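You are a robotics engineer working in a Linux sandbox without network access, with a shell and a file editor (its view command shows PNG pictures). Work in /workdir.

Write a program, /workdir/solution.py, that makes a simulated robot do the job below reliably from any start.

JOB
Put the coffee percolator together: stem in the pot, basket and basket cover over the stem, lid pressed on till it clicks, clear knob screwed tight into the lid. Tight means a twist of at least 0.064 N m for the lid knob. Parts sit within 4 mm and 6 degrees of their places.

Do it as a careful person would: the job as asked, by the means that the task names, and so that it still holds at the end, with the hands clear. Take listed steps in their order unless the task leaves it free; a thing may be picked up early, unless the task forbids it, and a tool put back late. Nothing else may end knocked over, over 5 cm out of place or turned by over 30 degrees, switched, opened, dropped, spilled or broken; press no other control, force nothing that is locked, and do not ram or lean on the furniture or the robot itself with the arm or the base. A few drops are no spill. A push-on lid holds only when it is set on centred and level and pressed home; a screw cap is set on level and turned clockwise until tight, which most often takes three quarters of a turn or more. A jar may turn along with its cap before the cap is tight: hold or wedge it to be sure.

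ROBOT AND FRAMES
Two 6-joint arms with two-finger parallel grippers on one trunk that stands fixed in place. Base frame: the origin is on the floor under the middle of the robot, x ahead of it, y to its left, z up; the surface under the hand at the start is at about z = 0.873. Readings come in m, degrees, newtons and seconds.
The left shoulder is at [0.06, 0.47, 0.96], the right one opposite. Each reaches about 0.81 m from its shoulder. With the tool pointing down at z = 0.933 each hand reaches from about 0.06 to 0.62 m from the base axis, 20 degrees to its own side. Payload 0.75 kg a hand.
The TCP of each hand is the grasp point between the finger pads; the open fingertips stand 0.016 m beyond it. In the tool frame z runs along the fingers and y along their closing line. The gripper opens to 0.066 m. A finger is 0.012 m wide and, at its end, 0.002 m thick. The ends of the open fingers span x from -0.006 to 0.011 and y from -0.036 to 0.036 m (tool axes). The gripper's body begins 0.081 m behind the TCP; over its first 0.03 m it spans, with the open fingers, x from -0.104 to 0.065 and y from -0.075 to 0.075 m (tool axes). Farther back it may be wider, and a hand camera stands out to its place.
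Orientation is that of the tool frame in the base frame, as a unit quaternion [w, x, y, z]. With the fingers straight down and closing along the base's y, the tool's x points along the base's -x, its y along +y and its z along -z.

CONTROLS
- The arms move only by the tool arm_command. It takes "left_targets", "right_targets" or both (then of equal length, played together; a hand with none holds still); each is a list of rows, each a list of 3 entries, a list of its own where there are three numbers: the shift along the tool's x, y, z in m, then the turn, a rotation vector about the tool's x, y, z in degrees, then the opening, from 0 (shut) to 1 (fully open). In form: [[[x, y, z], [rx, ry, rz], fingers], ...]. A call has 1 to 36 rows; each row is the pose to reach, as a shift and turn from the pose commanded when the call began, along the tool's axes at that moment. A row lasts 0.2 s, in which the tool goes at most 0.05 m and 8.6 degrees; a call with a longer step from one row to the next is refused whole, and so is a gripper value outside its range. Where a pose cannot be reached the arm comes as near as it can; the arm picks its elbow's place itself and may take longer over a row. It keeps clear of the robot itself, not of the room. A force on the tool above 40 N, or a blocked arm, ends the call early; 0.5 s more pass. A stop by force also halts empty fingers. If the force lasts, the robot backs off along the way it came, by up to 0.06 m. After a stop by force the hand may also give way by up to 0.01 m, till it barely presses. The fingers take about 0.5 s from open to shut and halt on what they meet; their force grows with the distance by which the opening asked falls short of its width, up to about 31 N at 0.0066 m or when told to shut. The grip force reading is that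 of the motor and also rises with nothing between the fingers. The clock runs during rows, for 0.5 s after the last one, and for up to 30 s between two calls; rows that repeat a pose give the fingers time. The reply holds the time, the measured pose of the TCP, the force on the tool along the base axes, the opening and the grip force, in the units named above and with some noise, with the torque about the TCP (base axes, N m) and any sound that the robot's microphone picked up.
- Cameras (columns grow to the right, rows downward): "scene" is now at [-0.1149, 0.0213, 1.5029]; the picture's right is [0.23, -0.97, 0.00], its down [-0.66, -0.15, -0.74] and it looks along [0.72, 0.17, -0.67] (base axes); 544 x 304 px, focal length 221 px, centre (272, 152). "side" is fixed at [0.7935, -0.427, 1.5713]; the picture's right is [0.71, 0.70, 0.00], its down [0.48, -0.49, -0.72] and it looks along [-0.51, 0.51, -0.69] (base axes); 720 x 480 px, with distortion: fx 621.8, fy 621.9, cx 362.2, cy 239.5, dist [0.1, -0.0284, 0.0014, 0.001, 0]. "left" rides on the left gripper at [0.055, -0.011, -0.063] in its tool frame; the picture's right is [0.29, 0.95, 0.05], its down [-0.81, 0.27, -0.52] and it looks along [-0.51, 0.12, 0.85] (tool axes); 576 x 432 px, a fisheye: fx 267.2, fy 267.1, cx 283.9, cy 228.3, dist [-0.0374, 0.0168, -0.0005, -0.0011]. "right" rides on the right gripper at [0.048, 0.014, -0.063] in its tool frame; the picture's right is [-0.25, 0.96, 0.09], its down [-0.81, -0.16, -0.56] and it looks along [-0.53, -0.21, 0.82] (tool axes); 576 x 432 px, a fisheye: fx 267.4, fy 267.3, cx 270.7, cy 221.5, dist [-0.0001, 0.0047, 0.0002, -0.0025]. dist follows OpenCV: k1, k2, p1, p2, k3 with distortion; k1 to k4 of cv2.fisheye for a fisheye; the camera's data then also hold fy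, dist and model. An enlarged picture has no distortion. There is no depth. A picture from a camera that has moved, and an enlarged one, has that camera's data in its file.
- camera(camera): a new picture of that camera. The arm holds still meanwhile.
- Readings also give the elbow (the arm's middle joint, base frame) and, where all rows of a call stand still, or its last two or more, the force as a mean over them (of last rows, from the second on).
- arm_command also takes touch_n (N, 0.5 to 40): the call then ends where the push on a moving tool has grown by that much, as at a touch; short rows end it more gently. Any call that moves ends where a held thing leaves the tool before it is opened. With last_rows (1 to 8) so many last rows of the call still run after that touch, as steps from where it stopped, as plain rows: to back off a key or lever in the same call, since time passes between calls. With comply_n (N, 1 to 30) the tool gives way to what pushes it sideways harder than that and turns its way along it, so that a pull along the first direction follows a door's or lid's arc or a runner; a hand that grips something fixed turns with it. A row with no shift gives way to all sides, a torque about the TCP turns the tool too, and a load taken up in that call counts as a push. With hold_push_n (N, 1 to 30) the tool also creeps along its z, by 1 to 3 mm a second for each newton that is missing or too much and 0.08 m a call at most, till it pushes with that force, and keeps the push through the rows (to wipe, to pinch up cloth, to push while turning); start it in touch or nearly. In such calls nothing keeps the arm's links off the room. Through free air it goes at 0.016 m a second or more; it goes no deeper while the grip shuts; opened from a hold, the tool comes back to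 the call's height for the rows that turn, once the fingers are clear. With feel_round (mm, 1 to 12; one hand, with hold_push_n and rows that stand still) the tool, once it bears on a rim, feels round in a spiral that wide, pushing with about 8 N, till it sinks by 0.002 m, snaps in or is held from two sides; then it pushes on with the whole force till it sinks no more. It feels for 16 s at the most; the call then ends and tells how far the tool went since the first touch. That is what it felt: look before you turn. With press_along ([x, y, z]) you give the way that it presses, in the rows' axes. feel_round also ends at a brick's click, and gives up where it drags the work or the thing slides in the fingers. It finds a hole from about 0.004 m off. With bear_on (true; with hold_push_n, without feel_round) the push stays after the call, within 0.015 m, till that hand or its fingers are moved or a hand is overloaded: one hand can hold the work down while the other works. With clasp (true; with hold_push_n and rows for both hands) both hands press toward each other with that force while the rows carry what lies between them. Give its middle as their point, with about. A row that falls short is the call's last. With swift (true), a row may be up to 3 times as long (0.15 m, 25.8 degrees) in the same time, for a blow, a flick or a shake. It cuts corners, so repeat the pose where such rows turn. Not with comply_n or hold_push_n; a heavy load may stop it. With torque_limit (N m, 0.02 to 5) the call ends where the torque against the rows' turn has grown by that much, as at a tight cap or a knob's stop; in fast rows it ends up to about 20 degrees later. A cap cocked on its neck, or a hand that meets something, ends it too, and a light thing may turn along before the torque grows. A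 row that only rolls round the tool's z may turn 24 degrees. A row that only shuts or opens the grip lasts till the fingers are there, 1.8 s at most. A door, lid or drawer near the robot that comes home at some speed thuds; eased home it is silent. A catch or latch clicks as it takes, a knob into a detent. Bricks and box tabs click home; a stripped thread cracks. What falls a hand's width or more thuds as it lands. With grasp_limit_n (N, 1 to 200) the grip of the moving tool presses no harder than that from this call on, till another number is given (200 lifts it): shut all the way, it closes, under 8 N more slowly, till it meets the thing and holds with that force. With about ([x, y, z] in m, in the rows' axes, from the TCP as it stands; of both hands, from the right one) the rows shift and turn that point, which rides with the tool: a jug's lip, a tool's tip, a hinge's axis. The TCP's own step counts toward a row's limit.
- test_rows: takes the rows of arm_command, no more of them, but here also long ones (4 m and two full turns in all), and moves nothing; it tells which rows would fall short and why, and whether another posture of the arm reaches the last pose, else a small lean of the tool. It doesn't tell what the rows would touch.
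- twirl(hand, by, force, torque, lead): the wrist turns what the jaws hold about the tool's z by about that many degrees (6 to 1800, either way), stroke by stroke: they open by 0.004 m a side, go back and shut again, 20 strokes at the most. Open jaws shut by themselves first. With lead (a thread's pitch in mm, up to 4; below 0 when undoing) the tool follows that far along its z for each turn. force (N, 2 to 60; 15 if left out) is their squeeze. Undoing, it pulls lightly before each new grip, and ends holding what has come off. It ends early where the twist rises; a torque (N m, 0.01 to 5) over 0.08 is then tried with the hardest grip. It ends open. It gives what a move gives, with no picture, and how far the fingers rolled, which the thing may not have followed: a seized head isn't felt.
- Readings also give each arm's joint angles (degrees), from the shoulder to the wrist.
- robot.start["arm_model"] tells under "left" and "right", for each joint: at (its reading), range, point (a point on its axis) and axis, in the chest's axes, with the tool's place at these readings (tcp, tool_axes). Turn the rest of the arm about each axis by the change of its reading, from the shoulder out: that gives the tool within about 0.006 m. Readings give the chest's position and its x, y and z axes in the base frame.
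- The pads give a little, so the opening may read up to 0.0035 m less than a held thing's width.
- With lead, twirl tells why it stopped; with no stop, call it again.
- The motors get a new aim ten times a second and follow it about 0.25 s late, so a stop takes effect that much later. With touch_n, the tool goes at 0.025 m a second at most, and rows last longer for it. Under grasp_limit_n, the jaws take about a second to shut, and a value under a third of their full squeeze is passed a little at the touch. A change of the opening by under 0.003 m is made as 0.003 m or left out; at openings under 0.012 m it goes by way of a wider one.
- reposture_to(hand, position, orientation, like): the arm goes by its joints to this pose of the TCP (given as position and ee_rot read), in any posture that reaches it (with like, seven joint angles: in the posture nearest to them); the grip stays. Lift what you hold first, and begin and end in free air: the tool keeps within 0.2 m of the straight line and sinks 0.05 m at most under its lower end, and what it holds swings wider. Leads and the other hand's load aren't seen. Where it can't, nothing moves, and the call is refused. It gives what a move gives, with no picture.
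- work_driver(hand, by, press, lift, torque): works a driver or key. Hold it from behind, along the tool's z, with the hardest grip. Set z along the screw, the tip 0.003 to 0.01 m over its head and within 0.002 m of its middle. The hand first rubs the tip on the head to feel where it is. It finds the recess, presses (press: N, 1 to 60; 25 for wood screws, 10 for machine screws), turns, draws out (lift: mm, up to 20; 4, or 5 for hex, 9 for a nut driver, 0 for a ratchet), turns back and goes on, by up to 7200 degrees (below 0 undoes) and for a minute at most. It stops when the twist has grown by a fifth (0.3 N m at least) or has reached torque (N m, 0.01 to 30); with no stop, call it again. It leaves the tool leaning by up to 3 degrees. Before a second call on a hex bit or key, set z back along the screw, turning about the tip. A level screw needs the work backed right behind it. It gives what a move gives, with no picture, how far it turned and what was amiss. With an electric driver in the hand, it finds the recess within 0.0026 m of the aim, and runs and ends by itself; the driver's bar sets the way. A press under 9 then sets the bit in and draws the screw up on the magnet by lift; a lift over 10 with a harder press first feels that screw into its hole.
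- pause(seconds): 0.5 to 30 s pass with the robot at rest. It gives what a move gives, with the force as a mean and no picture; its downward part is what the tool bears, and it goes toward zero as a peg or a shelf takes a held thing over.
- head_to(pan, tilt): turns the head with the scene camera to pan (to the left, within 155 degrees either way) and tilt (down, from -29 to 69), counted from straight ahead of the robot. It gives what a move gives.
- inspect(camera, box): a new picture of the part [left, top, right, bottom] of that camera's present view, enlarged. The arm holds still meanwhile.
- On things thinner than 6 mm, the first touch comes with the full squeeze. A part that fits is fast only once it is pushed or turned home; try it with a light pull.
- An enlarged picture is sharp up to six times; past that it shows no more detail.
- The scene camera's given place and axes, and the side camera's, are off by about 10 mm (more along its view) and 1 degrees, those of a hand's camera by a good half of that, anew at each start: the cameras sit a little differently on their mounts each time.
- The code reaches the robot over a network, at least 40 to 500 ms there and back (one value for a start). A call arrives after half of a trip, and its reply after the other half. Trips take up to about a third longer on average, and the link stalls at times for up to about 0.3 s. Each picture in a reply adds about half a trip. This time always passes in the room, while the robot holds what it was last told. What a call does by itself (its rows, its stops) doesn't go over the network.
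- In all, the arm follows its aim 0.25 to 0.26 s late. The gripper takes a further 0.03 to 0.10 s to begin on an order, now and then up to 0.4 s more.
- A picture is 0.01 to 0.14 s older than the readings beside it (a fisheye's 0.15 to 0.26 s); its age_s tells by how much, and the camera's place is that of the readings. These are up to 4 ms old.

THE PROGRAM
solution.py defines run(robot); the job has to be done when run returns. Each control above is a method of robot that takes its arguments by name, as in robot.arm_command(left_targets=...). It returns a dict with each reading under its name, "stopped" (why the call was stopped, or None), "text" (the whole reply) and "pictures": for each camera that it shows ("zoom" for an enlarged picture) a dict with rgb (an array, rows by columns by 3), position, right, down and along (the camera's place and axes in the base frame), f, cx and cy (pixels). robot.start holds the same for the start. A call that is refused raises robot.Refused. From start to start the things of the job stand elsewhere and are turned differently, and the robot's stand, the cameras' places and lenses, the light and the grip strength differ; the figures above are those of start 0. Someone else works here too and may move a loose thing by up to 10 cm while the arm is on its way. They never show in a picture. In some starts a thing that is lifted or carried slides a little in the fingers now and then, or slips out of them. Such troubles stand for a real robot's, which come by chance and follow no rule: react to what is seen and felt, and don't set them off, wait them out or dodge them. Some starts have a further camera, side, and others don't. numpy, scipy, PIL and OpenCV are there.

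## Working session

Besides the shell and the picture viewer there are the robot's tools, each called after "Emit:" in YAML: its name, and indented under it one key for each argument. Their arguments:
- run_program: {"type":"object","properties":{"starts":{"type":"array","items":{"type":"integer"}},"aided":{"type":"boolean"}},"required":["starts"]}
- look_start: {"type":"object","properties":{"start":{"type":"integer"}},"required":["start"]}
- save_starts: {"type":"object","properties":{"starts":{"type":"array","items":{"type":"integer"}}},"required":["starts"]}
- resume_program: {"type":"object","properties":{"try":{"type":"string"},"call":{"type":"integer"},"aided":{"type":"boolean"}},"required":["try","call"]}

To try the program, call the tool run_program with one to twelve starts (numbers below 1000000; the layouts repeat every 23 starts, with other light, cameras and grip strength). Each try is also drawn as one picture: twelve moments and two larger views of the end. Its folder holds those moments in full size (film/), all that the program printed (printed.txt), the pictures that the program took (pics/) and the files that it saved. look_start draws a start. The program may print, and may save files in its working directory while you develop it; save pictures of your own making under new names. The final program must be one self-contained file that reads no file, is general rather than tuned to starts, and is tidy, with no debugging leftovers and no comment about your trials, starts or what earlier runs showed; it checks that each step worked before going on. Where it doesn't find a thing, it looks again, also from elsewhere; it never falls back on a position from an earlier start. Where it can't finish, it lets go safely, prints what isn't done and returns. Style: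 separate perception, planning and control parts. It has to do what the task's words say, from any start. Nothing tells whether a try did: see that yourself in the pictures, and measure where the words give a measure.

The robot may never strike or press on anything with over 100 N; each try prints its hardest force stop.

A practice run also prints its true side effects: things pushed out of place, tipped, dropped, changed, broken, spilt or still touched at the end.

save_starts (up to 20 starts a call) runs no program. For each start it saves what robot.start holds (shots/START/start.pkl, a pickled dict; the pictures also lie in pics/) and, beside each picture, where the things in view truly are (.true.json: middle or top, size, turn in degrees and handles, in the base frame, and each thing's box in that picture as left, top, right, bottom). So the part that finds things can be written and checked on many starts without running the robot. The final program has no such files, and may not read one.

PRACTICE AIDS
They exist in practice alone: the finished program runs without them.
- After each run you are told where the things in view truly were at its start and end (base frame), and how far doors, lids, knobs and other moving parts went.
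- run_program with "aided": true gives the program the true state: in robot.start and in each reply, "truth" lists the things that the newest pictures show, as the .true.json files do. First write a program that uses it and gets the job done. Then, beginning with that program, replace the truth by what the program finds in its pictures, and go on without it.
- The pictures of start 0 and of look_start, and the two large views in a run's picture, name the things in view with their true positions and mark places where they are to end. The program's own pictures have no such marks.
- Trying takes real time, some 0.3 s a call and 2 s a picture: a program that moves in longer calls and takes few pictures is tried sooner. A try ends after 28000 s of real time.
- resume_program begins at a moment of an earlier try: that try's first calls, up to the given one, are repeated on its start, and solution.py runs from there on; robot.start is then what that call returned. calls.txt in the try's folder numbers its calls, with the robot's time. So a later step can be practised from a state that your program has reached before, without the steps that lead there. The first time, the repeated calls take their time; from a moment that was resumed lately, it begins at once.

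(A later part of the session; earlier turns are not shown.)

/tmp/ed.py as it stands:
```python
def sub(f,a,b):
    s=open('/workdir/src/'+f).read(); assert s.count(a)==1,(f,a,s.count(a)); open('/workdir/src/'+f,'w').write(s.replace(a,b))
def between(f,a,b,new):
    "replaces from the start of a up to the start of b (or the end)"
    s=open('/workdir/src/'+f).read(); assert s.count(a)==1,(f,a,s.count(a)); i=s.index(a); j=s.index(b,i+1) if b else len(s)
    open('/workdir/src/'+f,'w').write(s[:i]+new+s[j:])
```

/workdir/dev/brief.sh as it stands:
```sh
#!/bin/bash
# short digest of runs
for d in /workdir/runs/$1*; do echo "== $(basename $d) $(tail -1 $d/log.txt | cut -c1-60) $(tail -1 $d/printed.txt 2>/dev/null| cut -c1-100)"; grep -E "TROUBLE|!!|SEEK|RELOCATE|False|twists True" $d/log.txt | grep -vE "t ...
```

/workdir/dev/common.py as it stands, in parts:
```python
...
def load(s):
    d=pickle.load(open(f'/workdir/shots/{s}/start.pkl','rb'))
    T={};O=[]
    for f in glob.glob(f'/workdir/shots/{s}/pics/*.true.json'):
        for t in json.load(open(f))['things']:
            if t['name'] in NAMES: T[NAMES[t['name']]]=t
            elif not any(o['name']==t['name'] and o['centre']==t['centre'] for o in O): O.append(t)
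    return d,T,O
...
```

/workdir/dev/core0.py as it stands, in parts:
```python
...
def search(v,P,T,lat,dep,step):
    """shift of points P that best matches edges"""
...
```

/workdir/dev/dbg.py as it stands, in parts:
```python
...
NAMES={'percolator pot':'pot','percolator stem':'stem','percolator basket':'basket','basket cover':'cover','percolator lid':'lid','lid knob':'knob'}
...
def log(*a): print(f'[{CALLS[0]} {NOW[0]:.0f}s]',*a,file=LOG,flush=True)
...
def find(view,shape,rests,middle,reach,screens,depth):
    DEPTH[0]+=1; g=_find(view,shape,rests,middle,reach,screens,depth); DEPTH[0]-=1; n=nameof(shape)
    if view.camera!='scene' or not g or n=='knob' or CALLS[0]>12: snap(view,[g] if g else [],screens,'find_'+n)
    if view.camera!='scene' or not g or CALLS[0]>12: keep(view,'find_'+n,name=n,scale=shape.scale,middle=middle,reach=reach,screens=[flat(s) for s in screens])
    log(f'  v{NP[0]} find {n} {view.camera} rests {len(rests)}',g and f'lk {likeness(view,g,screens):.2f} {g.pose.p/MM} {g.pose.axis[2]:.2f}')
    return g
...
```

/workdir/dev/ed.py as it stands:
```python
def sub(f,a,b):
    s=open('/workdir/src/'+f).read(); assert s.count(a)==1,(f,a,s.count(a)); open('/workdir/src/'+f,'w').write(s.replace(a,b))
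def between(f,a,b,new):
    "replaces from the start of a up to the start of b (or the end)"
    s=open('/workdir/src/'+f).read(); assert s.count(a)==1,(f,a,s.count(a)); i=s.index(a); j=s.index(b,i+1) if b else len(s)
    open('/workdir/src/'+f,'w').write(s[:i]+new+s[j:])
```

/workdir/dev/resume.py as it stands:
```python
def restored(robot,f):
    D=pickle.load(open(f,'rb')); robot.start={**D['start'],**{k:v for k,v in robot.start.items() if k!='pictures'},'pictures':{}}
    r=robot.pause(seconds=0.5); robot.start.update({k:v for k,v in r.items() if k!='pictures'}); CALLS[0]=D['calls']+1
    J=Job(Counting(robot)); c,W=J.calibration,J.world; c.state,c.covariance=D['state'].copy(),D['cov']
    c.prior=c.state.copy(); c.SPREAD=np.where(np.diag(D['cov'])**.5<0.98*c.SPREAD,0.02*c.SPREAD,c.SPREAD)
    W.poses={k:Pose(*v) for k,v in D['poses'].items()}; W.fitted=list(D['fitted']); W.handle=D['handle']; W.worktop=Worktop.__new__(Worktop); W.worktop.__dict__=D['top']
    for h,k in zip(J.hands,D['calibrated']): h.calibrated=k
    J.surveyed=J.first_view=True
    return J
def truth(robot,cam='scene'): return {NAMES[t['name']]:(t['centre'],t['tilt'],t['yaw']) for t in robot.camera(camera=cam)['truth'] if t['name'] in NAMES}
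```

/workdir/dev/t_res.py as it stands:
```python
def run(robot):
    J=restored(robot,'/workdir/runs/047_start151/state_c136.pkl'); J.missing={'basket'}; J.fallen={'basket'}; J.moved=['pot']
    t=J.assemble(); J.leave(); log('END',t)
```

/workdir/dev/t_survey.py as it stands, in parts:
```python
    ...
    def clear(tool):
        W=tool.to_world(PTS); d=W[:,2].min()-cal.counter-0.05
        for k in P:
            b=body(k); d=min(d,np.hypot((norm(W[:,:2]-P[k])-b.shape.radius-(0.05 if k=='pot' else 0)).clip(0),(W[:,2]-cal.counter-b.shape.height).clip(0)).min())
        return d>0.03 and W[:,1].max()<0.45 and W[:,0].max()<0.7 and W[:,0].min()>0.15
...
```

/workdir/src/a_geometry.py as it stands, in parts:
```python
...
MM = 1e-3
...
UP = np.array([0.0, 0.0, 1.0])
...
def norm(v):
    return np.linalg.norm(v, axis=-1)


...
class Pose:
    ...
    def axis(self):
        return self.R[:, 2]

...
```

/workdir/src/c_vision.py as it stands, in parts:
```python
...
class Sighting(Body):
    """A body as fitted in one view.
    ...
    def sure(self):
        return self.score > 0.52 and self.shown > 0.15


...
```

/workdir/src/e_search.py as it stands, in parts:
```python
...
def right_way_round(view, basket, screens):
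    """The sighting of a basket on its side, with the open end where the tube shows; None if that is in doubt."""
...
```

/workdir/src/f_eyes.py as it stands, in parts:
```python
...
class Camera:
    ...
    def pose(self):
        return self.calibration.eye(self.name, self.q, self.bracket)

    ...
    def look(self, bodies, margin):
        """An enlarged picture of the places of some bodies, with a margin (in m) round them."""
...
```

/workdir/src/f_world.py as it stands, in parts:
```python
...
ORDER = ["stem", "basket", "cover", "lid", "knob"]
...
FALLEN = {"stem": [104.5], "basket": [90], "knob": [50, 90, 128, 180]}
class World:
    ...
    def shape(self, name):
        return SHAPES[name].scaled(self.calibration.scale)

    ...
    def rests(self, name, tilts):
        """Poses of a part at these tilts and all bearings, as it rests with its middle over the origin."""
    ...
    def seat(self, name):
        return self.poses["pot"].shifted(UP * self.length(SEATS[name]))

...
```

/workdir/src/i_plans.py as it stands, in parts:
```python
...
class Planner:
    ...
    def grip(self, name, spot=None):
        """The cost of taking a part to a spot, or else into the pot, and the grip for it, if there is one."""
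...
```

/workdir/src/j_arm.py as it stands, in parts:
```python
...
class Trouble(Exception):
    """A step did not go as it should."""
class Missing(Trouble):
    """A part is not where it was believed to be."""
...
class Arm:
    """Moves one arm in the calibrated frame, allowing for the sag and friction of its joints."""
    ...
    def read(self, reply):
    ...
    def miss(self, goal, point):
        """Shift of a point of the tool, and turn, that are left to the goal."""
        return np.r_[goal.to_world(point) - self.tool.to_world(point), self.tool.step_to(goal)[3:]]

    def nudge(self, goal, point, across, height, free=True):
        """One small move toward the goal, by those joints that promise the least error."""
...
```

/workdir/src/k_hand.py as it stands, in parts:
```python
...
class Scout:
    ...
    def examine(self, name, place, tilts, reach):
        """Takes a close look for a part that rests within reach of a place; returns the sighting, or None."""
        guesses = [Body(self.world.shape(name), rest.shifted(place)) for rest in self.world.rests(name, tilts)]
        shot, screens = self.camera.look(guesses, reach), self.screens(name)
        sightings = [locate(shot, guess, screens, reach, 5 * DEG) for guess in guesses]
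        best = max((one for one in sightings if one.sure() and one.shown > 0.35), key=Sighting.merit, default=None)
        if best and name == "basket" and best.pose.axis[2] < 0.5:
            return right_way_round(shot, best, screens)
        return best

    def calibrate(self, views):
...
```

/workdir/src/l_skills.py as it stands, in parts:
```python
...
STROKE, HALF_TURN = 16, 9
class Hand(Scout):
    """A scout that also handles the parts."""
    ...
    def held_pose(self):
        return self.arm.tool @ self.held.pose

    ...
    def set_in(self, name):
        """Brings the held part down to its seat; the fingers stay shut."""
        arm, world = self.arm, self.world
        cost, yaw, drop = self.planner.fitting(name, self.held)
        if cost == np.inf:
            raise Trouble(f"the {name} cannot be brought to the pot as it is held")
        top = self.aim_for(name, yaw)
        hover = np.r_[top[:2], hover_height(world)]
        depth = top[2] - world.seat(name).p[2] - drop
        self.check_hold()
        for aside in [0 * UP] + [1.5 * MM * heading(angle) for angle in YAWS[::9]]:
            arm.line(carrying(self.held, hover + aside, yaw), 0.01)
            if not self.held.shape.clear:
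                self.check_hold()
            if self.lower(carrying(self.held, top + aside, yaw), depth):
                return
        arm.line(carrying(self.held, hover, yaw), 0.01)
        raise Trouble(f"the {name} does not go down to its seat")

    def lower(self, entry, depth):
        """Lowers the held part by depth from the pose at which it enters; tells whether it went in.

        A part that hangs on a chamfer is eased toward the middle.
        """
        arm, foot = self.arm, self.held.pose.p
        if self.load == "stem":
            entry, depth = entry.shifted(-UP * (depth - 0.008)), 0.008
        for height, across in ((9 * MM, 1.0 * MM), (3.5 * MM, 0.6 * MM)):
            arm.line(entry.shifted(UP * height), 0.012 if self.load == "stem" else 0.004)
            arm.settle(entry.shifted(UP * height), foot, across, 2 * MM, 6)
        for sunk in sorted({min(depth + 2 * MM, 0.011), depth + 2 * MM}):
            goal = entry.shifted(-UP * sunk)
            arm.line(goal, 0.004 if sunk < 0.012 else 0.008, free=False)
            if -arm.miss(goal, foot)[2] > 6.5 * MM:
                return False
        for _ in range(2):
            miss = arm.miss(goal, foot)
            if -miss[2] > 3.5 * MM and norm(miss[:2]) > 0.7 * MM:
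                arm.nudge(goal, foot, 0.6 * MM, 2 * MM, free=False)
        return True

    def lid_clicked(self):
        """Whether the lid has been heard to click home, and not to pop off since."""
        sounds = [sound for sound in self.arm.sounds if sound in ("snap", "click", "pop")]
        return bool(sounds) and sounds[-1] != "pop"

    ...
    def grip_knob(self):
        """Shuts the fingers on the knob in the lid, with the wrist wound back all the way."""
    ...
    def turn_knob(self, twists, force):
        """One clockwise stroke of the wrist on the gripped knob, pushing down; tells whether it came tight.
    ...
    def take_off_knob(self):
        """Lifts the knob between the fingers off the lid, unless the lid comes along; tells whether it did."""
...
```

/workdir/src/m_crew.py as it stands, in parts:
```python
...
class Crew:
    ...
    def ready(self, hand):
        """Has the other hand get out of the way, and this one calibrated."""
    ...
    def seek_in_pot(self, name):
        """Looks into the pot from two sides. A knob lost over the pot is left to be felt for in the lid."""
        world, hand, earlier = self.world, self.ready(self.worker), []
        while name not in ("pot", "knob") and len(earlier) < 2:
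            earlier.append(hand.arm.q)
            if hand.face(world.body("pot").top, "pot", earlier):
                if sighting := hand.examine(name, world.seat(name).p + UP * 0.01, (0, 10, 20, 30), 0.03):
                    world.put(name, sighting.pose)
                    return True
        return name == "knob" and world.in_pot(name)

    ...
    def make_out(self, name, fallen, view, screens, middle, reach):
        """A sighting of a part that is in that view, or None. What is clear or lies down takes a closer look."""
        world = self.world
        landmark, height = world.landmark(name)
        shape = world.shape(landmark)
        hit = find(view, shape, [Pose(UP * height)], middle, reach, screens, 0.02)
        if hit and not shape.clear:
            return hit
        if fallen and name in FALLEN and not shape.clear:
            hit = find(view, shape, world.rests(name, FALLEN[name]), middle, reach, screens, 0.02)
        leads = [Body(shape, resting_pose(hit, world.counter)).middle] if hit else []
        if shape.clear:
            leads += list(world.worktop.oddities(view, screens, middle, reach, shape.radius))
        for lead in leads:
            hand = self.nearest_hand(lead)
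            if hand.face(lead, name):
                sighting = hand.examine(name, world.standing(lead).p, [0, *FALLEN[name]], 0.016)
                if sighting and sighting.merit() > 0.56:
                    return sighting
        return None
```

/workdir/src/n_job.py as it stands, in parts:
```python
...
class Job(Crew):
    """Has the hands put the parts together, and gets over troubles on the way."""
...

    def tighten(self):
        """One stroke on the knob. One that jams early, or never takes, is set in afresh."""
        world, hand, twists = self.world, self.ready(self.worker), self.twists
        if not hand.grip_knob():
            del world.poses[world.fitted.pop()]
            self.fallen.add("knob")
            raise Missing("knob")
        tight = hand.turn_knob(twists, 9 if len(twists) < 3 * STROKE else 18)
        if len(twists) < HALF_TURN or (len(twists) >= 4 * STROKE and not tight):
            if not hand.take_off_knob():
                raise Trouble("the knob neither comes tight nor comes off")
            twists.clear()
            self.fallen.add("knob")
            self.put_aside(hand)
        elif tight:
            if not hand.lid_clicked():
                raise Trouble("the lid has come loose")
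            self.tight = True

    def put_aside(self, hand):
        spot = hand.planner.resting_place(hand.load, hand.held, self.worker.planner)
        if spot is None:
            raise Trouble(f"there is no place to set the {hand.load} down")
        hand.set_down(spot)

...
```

View /workdir/view/tmp.jpg

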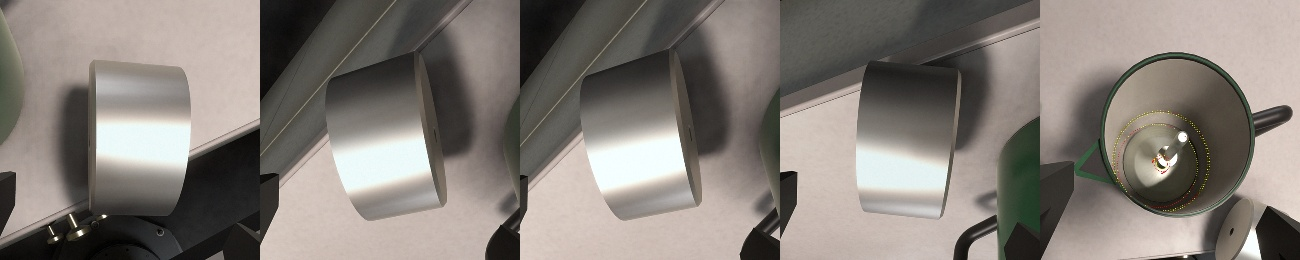

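```bash
cd /workdir && python3 - <<'EOF'
import glob,re,numpy as np,collections
S=collections.defaultdict(list)
for f in glob.glob('runs/0[34]*/log.txt'):
    L=open(f).read().splitlines()
    for a,b in zip(L,L[1:]):
        m=re.search(r'seated (\w+) True',b); k=re.search(r' sc ([\d.]+) sh ([\d.]+)',a)
        if m and k: S[m[1]].append((float(k[1]),float(k[2])))
for k,v in S.items(): print(k,len(v),np.percentile(v,[0,5,25,50],axis=0).T.round(2).tolist())
EOF
grep -h -A6 "SEEK_IN_POT  [sbcl]" runs/0[2-4]*/log.txt | grep -E "examine .* sc|seated" | grep -v "basket sc 0.5[0-7]" | cut -c1-120 | head -20
```

```text
stem 60 [[0.67, 0.73, 0.77, 0.8], [0.22, 0.25, 0.28, 0.32]]
basket 59 [[0.78, 0.82, 0.84, 0.86], [0.55, 0.65, 0.71, 0.77]]
cover 59 [[0.75, 0.79, 0.82, 0.85], [0.57, 0.64, 0.7, 0.75]]
[109 242s]   v31 examine basket sc 0.90 sh 0.86 [425.2  -5.6 961. ] tilt 0 way 172
```

```bash
cd /workdir/dev && python3 - <<'EOF'
from ed import *
sub('k_hand.py','''        best = max((one for one in sightings if one.sure() and one.shown > 0.35), key=Sighting.merit, default=None)
        if best and name == "basket" and best.pose.axis[2] < 0.5:
            return right_way_round(shot, best, screens)
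        return best
''','''        least = min(0.35, 0.7 * max(one.shown for one in sightings))
        sightings = [one for one in sightings if one.sure() and one.shown > least]
        return max(sightings, key=Sighting.merit, default=None)
''')
sub('m_crew.py','''                if sighting := hand.examine(name, world.seat(name).p + UP * 0.01, (0, 10, 20, 30), 0.03):
''','''                sighting = hand.examine(name, world.seat(name).p + UP * 0.01, (0, 10, 20, 30), 0.03)
                if sighting and sighting.score > 0.65:
''')
sub('m_crew.py','''            hit = find(view, shape, world.rests(name, FALLEN[name]), middle, reach, screens, 0.02)
''','''            hit = find(view, shape, world.rests(name, FALLEN[name]), middle, reach, screens, 0.02)
        if hit and name == "basket":
            return right_way_round(view, hit, screens)
''')
sub('m_crew.py','What is clear or lies down takes a closer look.','What is clear or thin takes a closer look.')
EOF
cd ..; dev/mk.sh dev/dbg.py dev/t_full.py dev/resume.py dev/t_res.py
```

```text
2585 solution.py
```

Emit:
resume_program:
  try: "047_start151"
  call: 136

```text
start 151: the program ran to its end; ended at 1089 s after 340 calls; force stops 0; side effects: none; picture: runs/049_start151/film.png
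truly, at the start (base frame, m): percolator pot middle [0.496, -0.05, 0.939], turned -75.0 degrees; percolator stem middle [0.363, 0.243, 0.943], turned 66.0 degrees; percolator basket middle [0.33, -0.113, 0.893], turned 173.0 degrees; basket cover middle [0.36, 0.081, 0.88], turned -65.0 degrees; percolator lid middle [0.474, 0.282, 0.887], turned 101.0 degrees; lid knob middle [0.447, 0.177, 0.885], turned -39.0 degrees; tea bag middle [0.575, -0.168, 0.873]; tea bag middle [0.568, -0.232, 0.873]; utensil drawer middle [0.444, 0.012, 0.74], slid to 0.0 (shut 0.0, open 0.36); dial middle [0.65, 0.197, 0.918], turned to 0.0 degrees (shut 0.0, open 355.0)
truly, at the end (base frame, m): percolator pot middle [0.332, 0.083, 0.939], turned -138.0 degrees; percolator stem middle [0.34, 0.093, 0.947], turned -12.0 degrees; percolator basket middle [0.34, 0.094, 0.962], turned -31.0 degrees; basket cover middle [0.34, 0.094, 0.991], turned -141.0 degrees; percolator lid middle [0.341, 0.092, 1.018], turned -88.0 degrees; lid knob middle [0.341, 0.092, 1.043], turned -163.0 degrees; enamel mug middle [0.578, -0.341, 0.911], turned -150.0 degrees; enamel mug middle [0.601, -0.479, 0.911], turned -133.0 degrees; tea bag middle [0.568, -0.232, 0.873]
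truly, parts that move: utensil drawer slides from 0 (shut) to 360 (open) mm: 0 at the start, 0 to 0 on the way, 0 at the end; dial turns from 0 (shut) to 355 (open) degrees: 0 at the start, 0 to 0 on the way, 0 at the end
```

```bash
cd /workdir && grep -vE "FACE|fingers" runs/049_start151/log.txt | cut -c1-130 | head -34;  dev/brief.sh 049
```

```text
[140 0s] SEEK  basket True
[144 365s]   v1 find basket left rests 1 None
[144 365s]   v2 find basket left rests 37 lk 1.56 [288.5 -13.2 910.6] 0.00
[144 365s] RELOCATE  basket [371.2  46.7 871.9]
[146 391s] CALIBRATE right 4
[152 403s]   v3 pot sc 0.61 sh 0.91 lk 0.96 r50 d [  7.9  -4.2 -12.5] tilt [ 3.2 -0.2]
[155 414s]   v4 cover sc 0.85 sh 0.94 lk 1.45 r50 d [ 16.7 -21.3 -18. ] tilt [3. 3.]
[157 420s]   v5 pot sc 0.81 sh 0.74 lk 1.29 r15 d [ 5.   2.3 -0.2] tilt [0.6 0.4]
[158 420s]   v6 cover sc 0.84 sh 0.76 lk 1.52 r15 d [ 0.4 -1.5 -0.9] tilt [0.6 0.5]
[160 425s]   v7 cover sc 0.82 sh 1.00 lk 1.51 r15 d [-1.6  0.4 -0.3] tilt [0.7 0.2]
[160 425s] TAKE right basket
[162 434s]   v8 basket sc 0.84 sh 0.94 lk 1.46 r15 d [10.1  2.6  2.3] tilt [-26.8 -50.6]
[164 437s]   v9 basket sc 0.86 sh 0.94 lk 1.48 r15 d [-0.3 -0.2  0.3] tilt [-26.8 -50.6]
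[165 439s]   settle [-0.1  1.3  1.2]
[167 443s]   settle [ 0.7 -0.4  0.4]
[169 446s]   took gap 11.9 pitch 40 q [  65.3    8.4  124.7 -100.6   13.8  -81.7]
[171 448s]   v10 basket sc 0.89 sh 0.58 lk 1.48 r8 d [-0.8  0.   0.3] tilt [-26.9 -50.6]
[171 448s] SET_DOWN right [ 316.  -100.   871.4]
[174 459s]   v11 basket sc 0.93 sh 0.67 lk 1.59 r8 d [-0.1 -0.1 -5.6] tilt [0.5 0.2]
[175 462s] LET_GO right
[178 466s]   v12 basket sc 0.88 sh 0.95 lk 1.51 r15 d [-0.4 -0.4  3.1] tilt [ 0.4 -0.6]
[179 476s] TAKE left basket
[182 486s]   v13 basket sc 0.89 sh 0.94 lk 1.55 r15 d [-4.5 -7.  -2.4] tilt [ 0.1 -0.1]
[184 490s]   v14 basket sc 0.89 sh 0.90 lk 1.53 r15 d [-0.2 -0.  -0.2] tilt [ 0.1 -0.1]
[185 492s]   settle [-0.9 -0.3  1.4]
[186 494s]   settle [ 0.1 -0.3  0.3]
[188 498s]   took gap 12.6 pitch 25 q [ 70.9  44.7  52.1 -16.2  61.8  35.5]
[190 500s]   v15 basket sc 0.91 sh 0.71 lk 1.57 r8 d [ 0.4  0.2 -0. ] tilt [0.1 0. ]
[190 500s] SET_IN left basket
[193 511s]   v16 pot sc 0.74 sh 0.39 lk 1.16 r15 d [-4.5 -4.1  0.7] tilt [ 0.2 -0.2]
[194 511s]   v17 stem sc 0.78 sh 0.35 lk 0.00 r5 d [-1.9  0.5  2. ] tilt [ 0.  -0.1]
[194 511s]   aim [ -2.    0.3 151.5] potz 0.5
[195 511s]   v18 basket sc 0.94 sh 0.70 lk 1.60 r8 d [-0.1  0.1  0.1] tilt [ 0.1 -0.3]
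[197 516s]   v19 basket sc 0.87 sh 0.70 lk 1.49 r8 d [ 0.2  0.1 -0.3] tilt [0.2 0.1]
== 049_start151 [476 1088s] END ['the left arm was stopped: stopped in row 6 
[140 0s] SEEK  basket True
[256 629s] !! None stopped in row 6 (left hand): the held thing left the tool; the commanded pose is now the measured one
[258 633s] SEEK  lid True
[422 975s] TROUBLE the knob neither comes tight nor comes off
[473 1079s]   twists True 84 [8, 7, 9, 6, 6, 10, 10, 7, 9, 11, 8, 5, 8, 12, 23, 41]
```

```bash
cd /workdir && sed -n '/TAKE left knob/,$p' runs/049_start151/log.txt | grep -vE "FACE|fingers" | cut -c1-150 | tail -52
```

```text
[283 691s] TAKE left knob
[285 696s]   v39 knob sc 0.63 sh 1.00 lk 1.22 r15 d [-1.1 -0.   0.4] tilt [-0.   0.3]
[286 698s]   settle [-0.   1.2 -0.6]
[287 701s]   settle [-0.   0.6 -0.7]
[289 704s]   took gap 30.3 pitch 10 q [  36.4   36.    68.4    2.3   84.2 -154.4]
[291 707s]   v40 knob sc 0.68 sh 0.87 lk 1.02 r8 d [ 1.3 -0.5  1.5] tilt [-0.8  0.1]
[291 707s] SET_IN left knob
[293 714s]   v41 lid sc 0.88 sh 0.92 lk 1.53 r15 d [ 0.4 -0.3  0.6] tilt [0.1 0.1]
[294 714s]   v42 lid sc 0.86 sh 0.90 lk 1.54 r5 d [-0.   0.1  0.2] tilt [0.1 0.1]
[294 714s]   aim [  0.    0.1 164.8] potz 0.4
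[295 714s]   v43 knob sc 0.73 sh 0.87 lk 0.00 r8 d [ 0.4 -0.1 -0.3] tilt [0.4 0.3]
[298 723s]   settle [-0.2  0.6 -1.4]
[302 730s]   settle [ 0.3  0.4 -1.2]
[305 735s]   lower True miss [-0.7  1.4 -3.8] depth 3.0 q [ 51.2  19.3  64.2   6.7  89.  -58.5]
[305 735s] LET_GO left
[310 751s]   v44 lid sc 0.77 sh 0.95 lk 1.35 r10 d [-3.4  2.3  0.5] tilt [ 0.3 -0.1]
[315 760s]   settle [-0.6 -0.  -0.5]
[317 763s] TURN_KNOB left 9
[336 793s]   twists False 16 [13, 9, 8, 7, 12, 9, 8, 9, 14, 9, 11, 8, 7, 8, 8, 9]
[340 814s]   v45 lid sc 0.75 sh 0.92 lk 1.30 r10 d [0.2 0.5 0.2] tilt [ 0.3 -0.3]
[341 816s]   settle [-0.4  0.4 -0.1]
[343 819s] TURN_KNOB left 9
[362 849s]   twists False 32 [17, 9, 10, 7, 12, 14, 11, 7, 8, 14, 10, 13, 11, 10, 11, 12]
[366 870s]   v46 lid sc 0.76 sh 0.91 lk 1.30 r10 d [-0.7  0.1  0.4] tilt [ 0.2 -0.3]
[367 872s]   settle [0.2 0.1 0.5]
[369 876s] TURN_KNOB left 9
[388 905s]   twists False 48 [9, 8, 10, 7, 7, 11, 8, 9, 10, 13, 9, 7, 8, 9, 4, 11]
[392 926s]   v47 lid sc 0.74 sh 0.91 lk 1.27 r10 d [-2.1  1.7  0.1] tilt [ 0.2 -0.3]
[395 931s]   settle [-0.4  0.4 -0. ]
[397 934s] TURN_KNOB left 18
[416 964s]   twists False 64 [11, 13, 14, 15, 12, 13, 16, 30, 15, 17, 18, 18, 17, 14, 13, 18]
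[420 970s]   v48 lid sc 0.23 sh 0.86 lk 0.40 r8 d [-7.6 -0.3 -2.2] tilt [-0.5 -0.9]
[422 975s] TROUBLE the knob neither comes tight nor comes off
[422 975s] RECOVER 
[427 992s]   v49 lid sc 0.78 sh 0.96 lk 1.40 r10 d [7.  0.2 0.1] tilt [ 0.2 -0.1]
[430 999s]   settle [ 0.   0.2 -0.6]
[432 1002s] TURN_KNOB left 18
[451 1032s]   twists False 80 [10, 7, 8, 11, 8, 7, 9, 6, 6, 10, 10, 7, 9, 11, 8, 5]
[455 1037s]   v50 lid sc 0.21 sh 0.88 lk 0.34 r8 d [-5.2  2.   7.7] tilt [ 1.6 -0.6]
[457 1042s] TROUBLE the knob neither comes tight nor comes off
[457 1042s] RECOVER 
[462 1060s]   v51 lid sc 0.80 sh 0.97 lk 1.42 r10 d [-0.7  0.1  0.3] tilt [ 0.3 -0.1]
[464 1064s]   settle [ 0.4  0.4 -0.8]
[466 1068s] TURN_KNOB left 18
[473 1079s]   twists True 84 [8, 7, 9, 6, 6, 10, 10, 7, 9, 11, 8, 5, 8, 12, 23, 41]
[476 1088s] END ['the left arm was stopped: stopped in row 6 (left hand): the held thing left the tool; the commanded pose is now the measured one', '
```

```bash
cd /workdir && python3 - <<'EOF'
import cv2,glob,pickle
ims=[]
for n in (44,45,46,47,49):
    D=pickle.load(open(f'runs/049_start151/v{n:03d}_lid.pkl','rb')); a=cv2.imdecode(D['png'],-1)[...,::-1]; h,w=a.shape[:2]
    ims.append(cv2.resize(a[int(h*.3):int(h*.95),int(w*.22):int(w*.78)],(260,300)))
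cv2.imwrite('view/tmp.jpg',cv2.hconcat(ims))
EOF
python3 - <<'EOF'
import glob,re
o=[]
for f in sorted(glob.glob('/workdir/runs/0[34]*/log.txt')):
    t=open(f).read(); a=re.findall(r'lower True miss \[(.*?)\] depth [23]\.\d',t); b=re.findall(r'twists True (\d+)',t)
    if a and b and f.split('/')[-2]>'036': x=[float(v) for v in a[-1].split()]; o.append((round(x[2],1),round((x[0]**2+x[1]**2)**.5,1),int(b[-1])))
print(sorted(o))
EOF
```

```text
[(-3.8, 1.6, 84), (-2.7, 0.9, 30), (-2.4, 1.3, 32), (-2.4, 1.3, 34), (-2.1, 0.2, 33), (-2.0, 1.1, 32), (-1.9, 0.6, 34), (-1.9, 2.0, 28), (-1.7, 1.2, 33), (-1.6, 0.6, 32), (-1.6, 0.8, 32), (-1.2, 0.4, 24), (-1.2, 0.9, 26), (-1.2, 1.5, 34), (-1.1, 1.6, 29), (-1.0, 0.1, 27), (-1.0, 0.5, 24), (-1.0, 1.5, 28), (-1.0, 1.6, 30), (-0.8, 1.3, 31), (-0.8, 1.5, 28), (-0.7, 0.3, 31), (-0.7, 0.4, 26), (-0.7, 0.6, 26), (-0.6, 2.4, 29), (-0.5, 0.6, 23), (-0.5, 1.2, 24), (-0.4, 0.3, 24), (-0.4, 0.7, 26), (-0.4, 3.2, 27), (-0.3, 0.2, 27), (-0.3, 0.7, 24), (0.1, 0.6, 26), (0.1, 1.2, 24), (0.1, 1.3, 27)]
```

View /workdir/view/tmp.jpg

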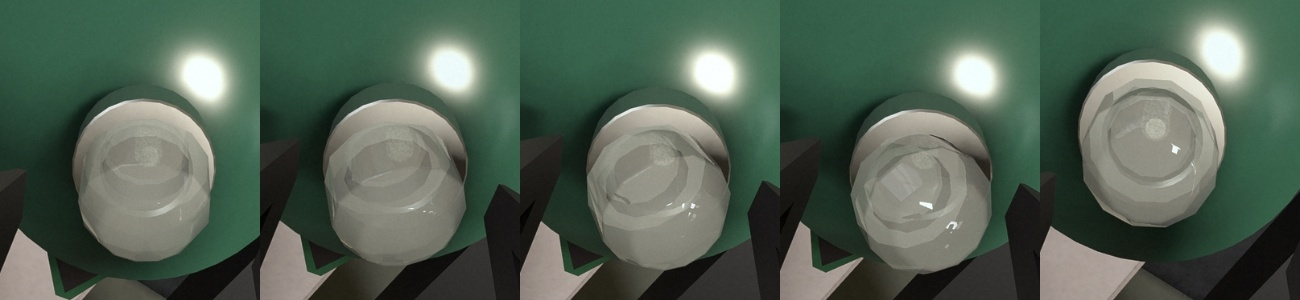

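```bash
cd /workdir && python3 - <<'EOF'
import glob,re,collections,numpy as np
S=collections.defaultdict(list)
for f in sorted(glob.glob('/workdir/runs/0[34]*/log.txt')):
    n=None
    for l in open(f):
        m=re.search(r'SET_IN left (\w+)',l)
        if m: n=m[1]
        m=re.search(r'lower True miss \[(.*?)\]',l)
        if m: S[n].append(float(m[1].split()[2]))
for k,v in S.items(): print(k,len(v),sorted(v)[:7],np.median(v))
EOF
```

```text
stem 60 [-4.4, -4.3, -3.9, -3.6, -3.2, -3.2, -2.3] -0.5
basket 59 [-2.2, -1.4, -1.3, -1.0, -0.3, -0.3, -0.2] 1.0
cover 60 [-2.6, -2.2, -1.6, -1.5, -1.2, -1.0, -1.0] -0.2
lid 61 [-4.2, -3.8, -2.5, -2.0, -2.0, -2.0, -1.9] -1.4
knob 61 [-4.5, -3.8, -2.7, -2.7, -2.4, -2.4, -2.1] -0.8
```

```bash
cd /workdir/dev && python3 - <<'EOF'
from ed import *
sub('l_skills.py','''                arm.nudge(goal, foot, 0.6 * MM, 2 * MM, free=False)
        return True
''','''                arm.nudge(goal, foot, 0.6 * MM, 2 * MM, free=False)
        return self.load != "knob" or -arm.miss(goal, foot)[2] < 5.3 * MM
''')
sub('l_skills.py','for aside in [0 * UP] + [1.5','for aside in [0 * UP] * 2 + [1.5')
between('n_job.py','    def tighten(self):','    def put_aside','''    def tighten(self):
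        """One stroke on the knob. One that jams early, or does not take even under a hard push, is set in afresh."""
        world, hand, twists = self.world, self.ready(self.worker), self.twists
        if not hand.grip_knob():
            del world.poses[world.fitted.pop()]
            twists.clear()
            self.fallen.add("knob")
            raise Missing("knob")
        hard = len(twists) == 3 * STROKE
        tight = hand.turn_knob(twists, 18 if hard else 9) and not hard
        if len(twists) < HALF_TURN or (len(twists) >= 6 * STROKE and not tight):
            if not hand.take_off_knob():
                raise Trouble("the knob neither comes tight nor comes off")
            twists.clear()
            self.fallen.add("knob")
            self.put_aside(hand)
        elif tight:
            if not hand.lid_clicked():
                raise Trouble("the lid has come loose")
            self.tight = True

'''.replace('One stroke on the knob. One that jams early, or does not take even under a hard push, is set in afresh.','One stroke on the knob. If it jams early, or a hard push does not make it take, it is set in afresh.'))
EOF
cat > t_slip.py <<'EOF'
# dev only: opens the fingers at some row while a part is brought to the pot, to practise the recovery
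SLIP=dict(left=None,todo=[])
def tell(robot):
    for t in robot.camera(camera='scene').get('truth',[]):
        if NAMES.get(t['name'])==SLIP['name']: log('  TRUTH',SLIP['name'],np.array(t['centre'])/MM,'tilt',t['tilt']); return
    log('  TRUTH',SLIP['name'],'unseen')
_set_in,_send=Hand.set_in,Arm.send
def set_in(s,name):
    if name in SLIP['todo']: SLIP['todo'].remove(name); SLIP.update(left=int(SLIP['rng'].integers(8,42)),name=name,hand=s)
    try: return _set_in(s,name)
    finally: SLIP['left']=None
def send(s,aims):
    if SLIP['left'] is None: return _send(s,aims)
    if SLIP['left']>len(aims): SLIP['left']-=len(aims); return _send(s,aims)
    _send(s,aims[:SLIP['left']]); SLIP['left']=None; h=SLIP['hand']; d=h.held_pose().p-h.world.poses['pot'].p
    log('DROP',SLIP['name'],'off pot %.0f high %.0f'%(norm(d[:2])/MM,d[2]/MM)); s.grip(s.gap+0.008); s.grip(0); tell(s.robot); raise Trouble('let fall '+SLIP['name'])
Hand.set_in,Arm.send=set_in,send
_regain=Job.regain; FAILS=[0]
class Enough(Exception): pass
def regain(s,name):
    try: _regain(s,name)
    except Trouble:
        FAILS[0]+=1
        if FAILS[0]>1: raise Enough
        raise
Job.regain=regain
_run2=run
def run(robot):
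    rng=SLIP['rng']=np.random.default_rng(int(abs(sum(robot.start['left_contact_force'])*1000+robot.start['left_position'][0]*1e6)))
    SLIP['todo']=[n for n,p in zip(ORDER,(.3,.5,.7,.9,.9)) if rng.random()<p]
    try: _run2(robot)
    except Enough: log('GAVE UP')
EOF
cd ..; awk 'length>115{print FILENAME":"FNR": "length}' src/*.py; dev/mk.sh dev/dbg.py dev/t_full.py dev/t_slip.py
```

```text
2604 solution.py
```

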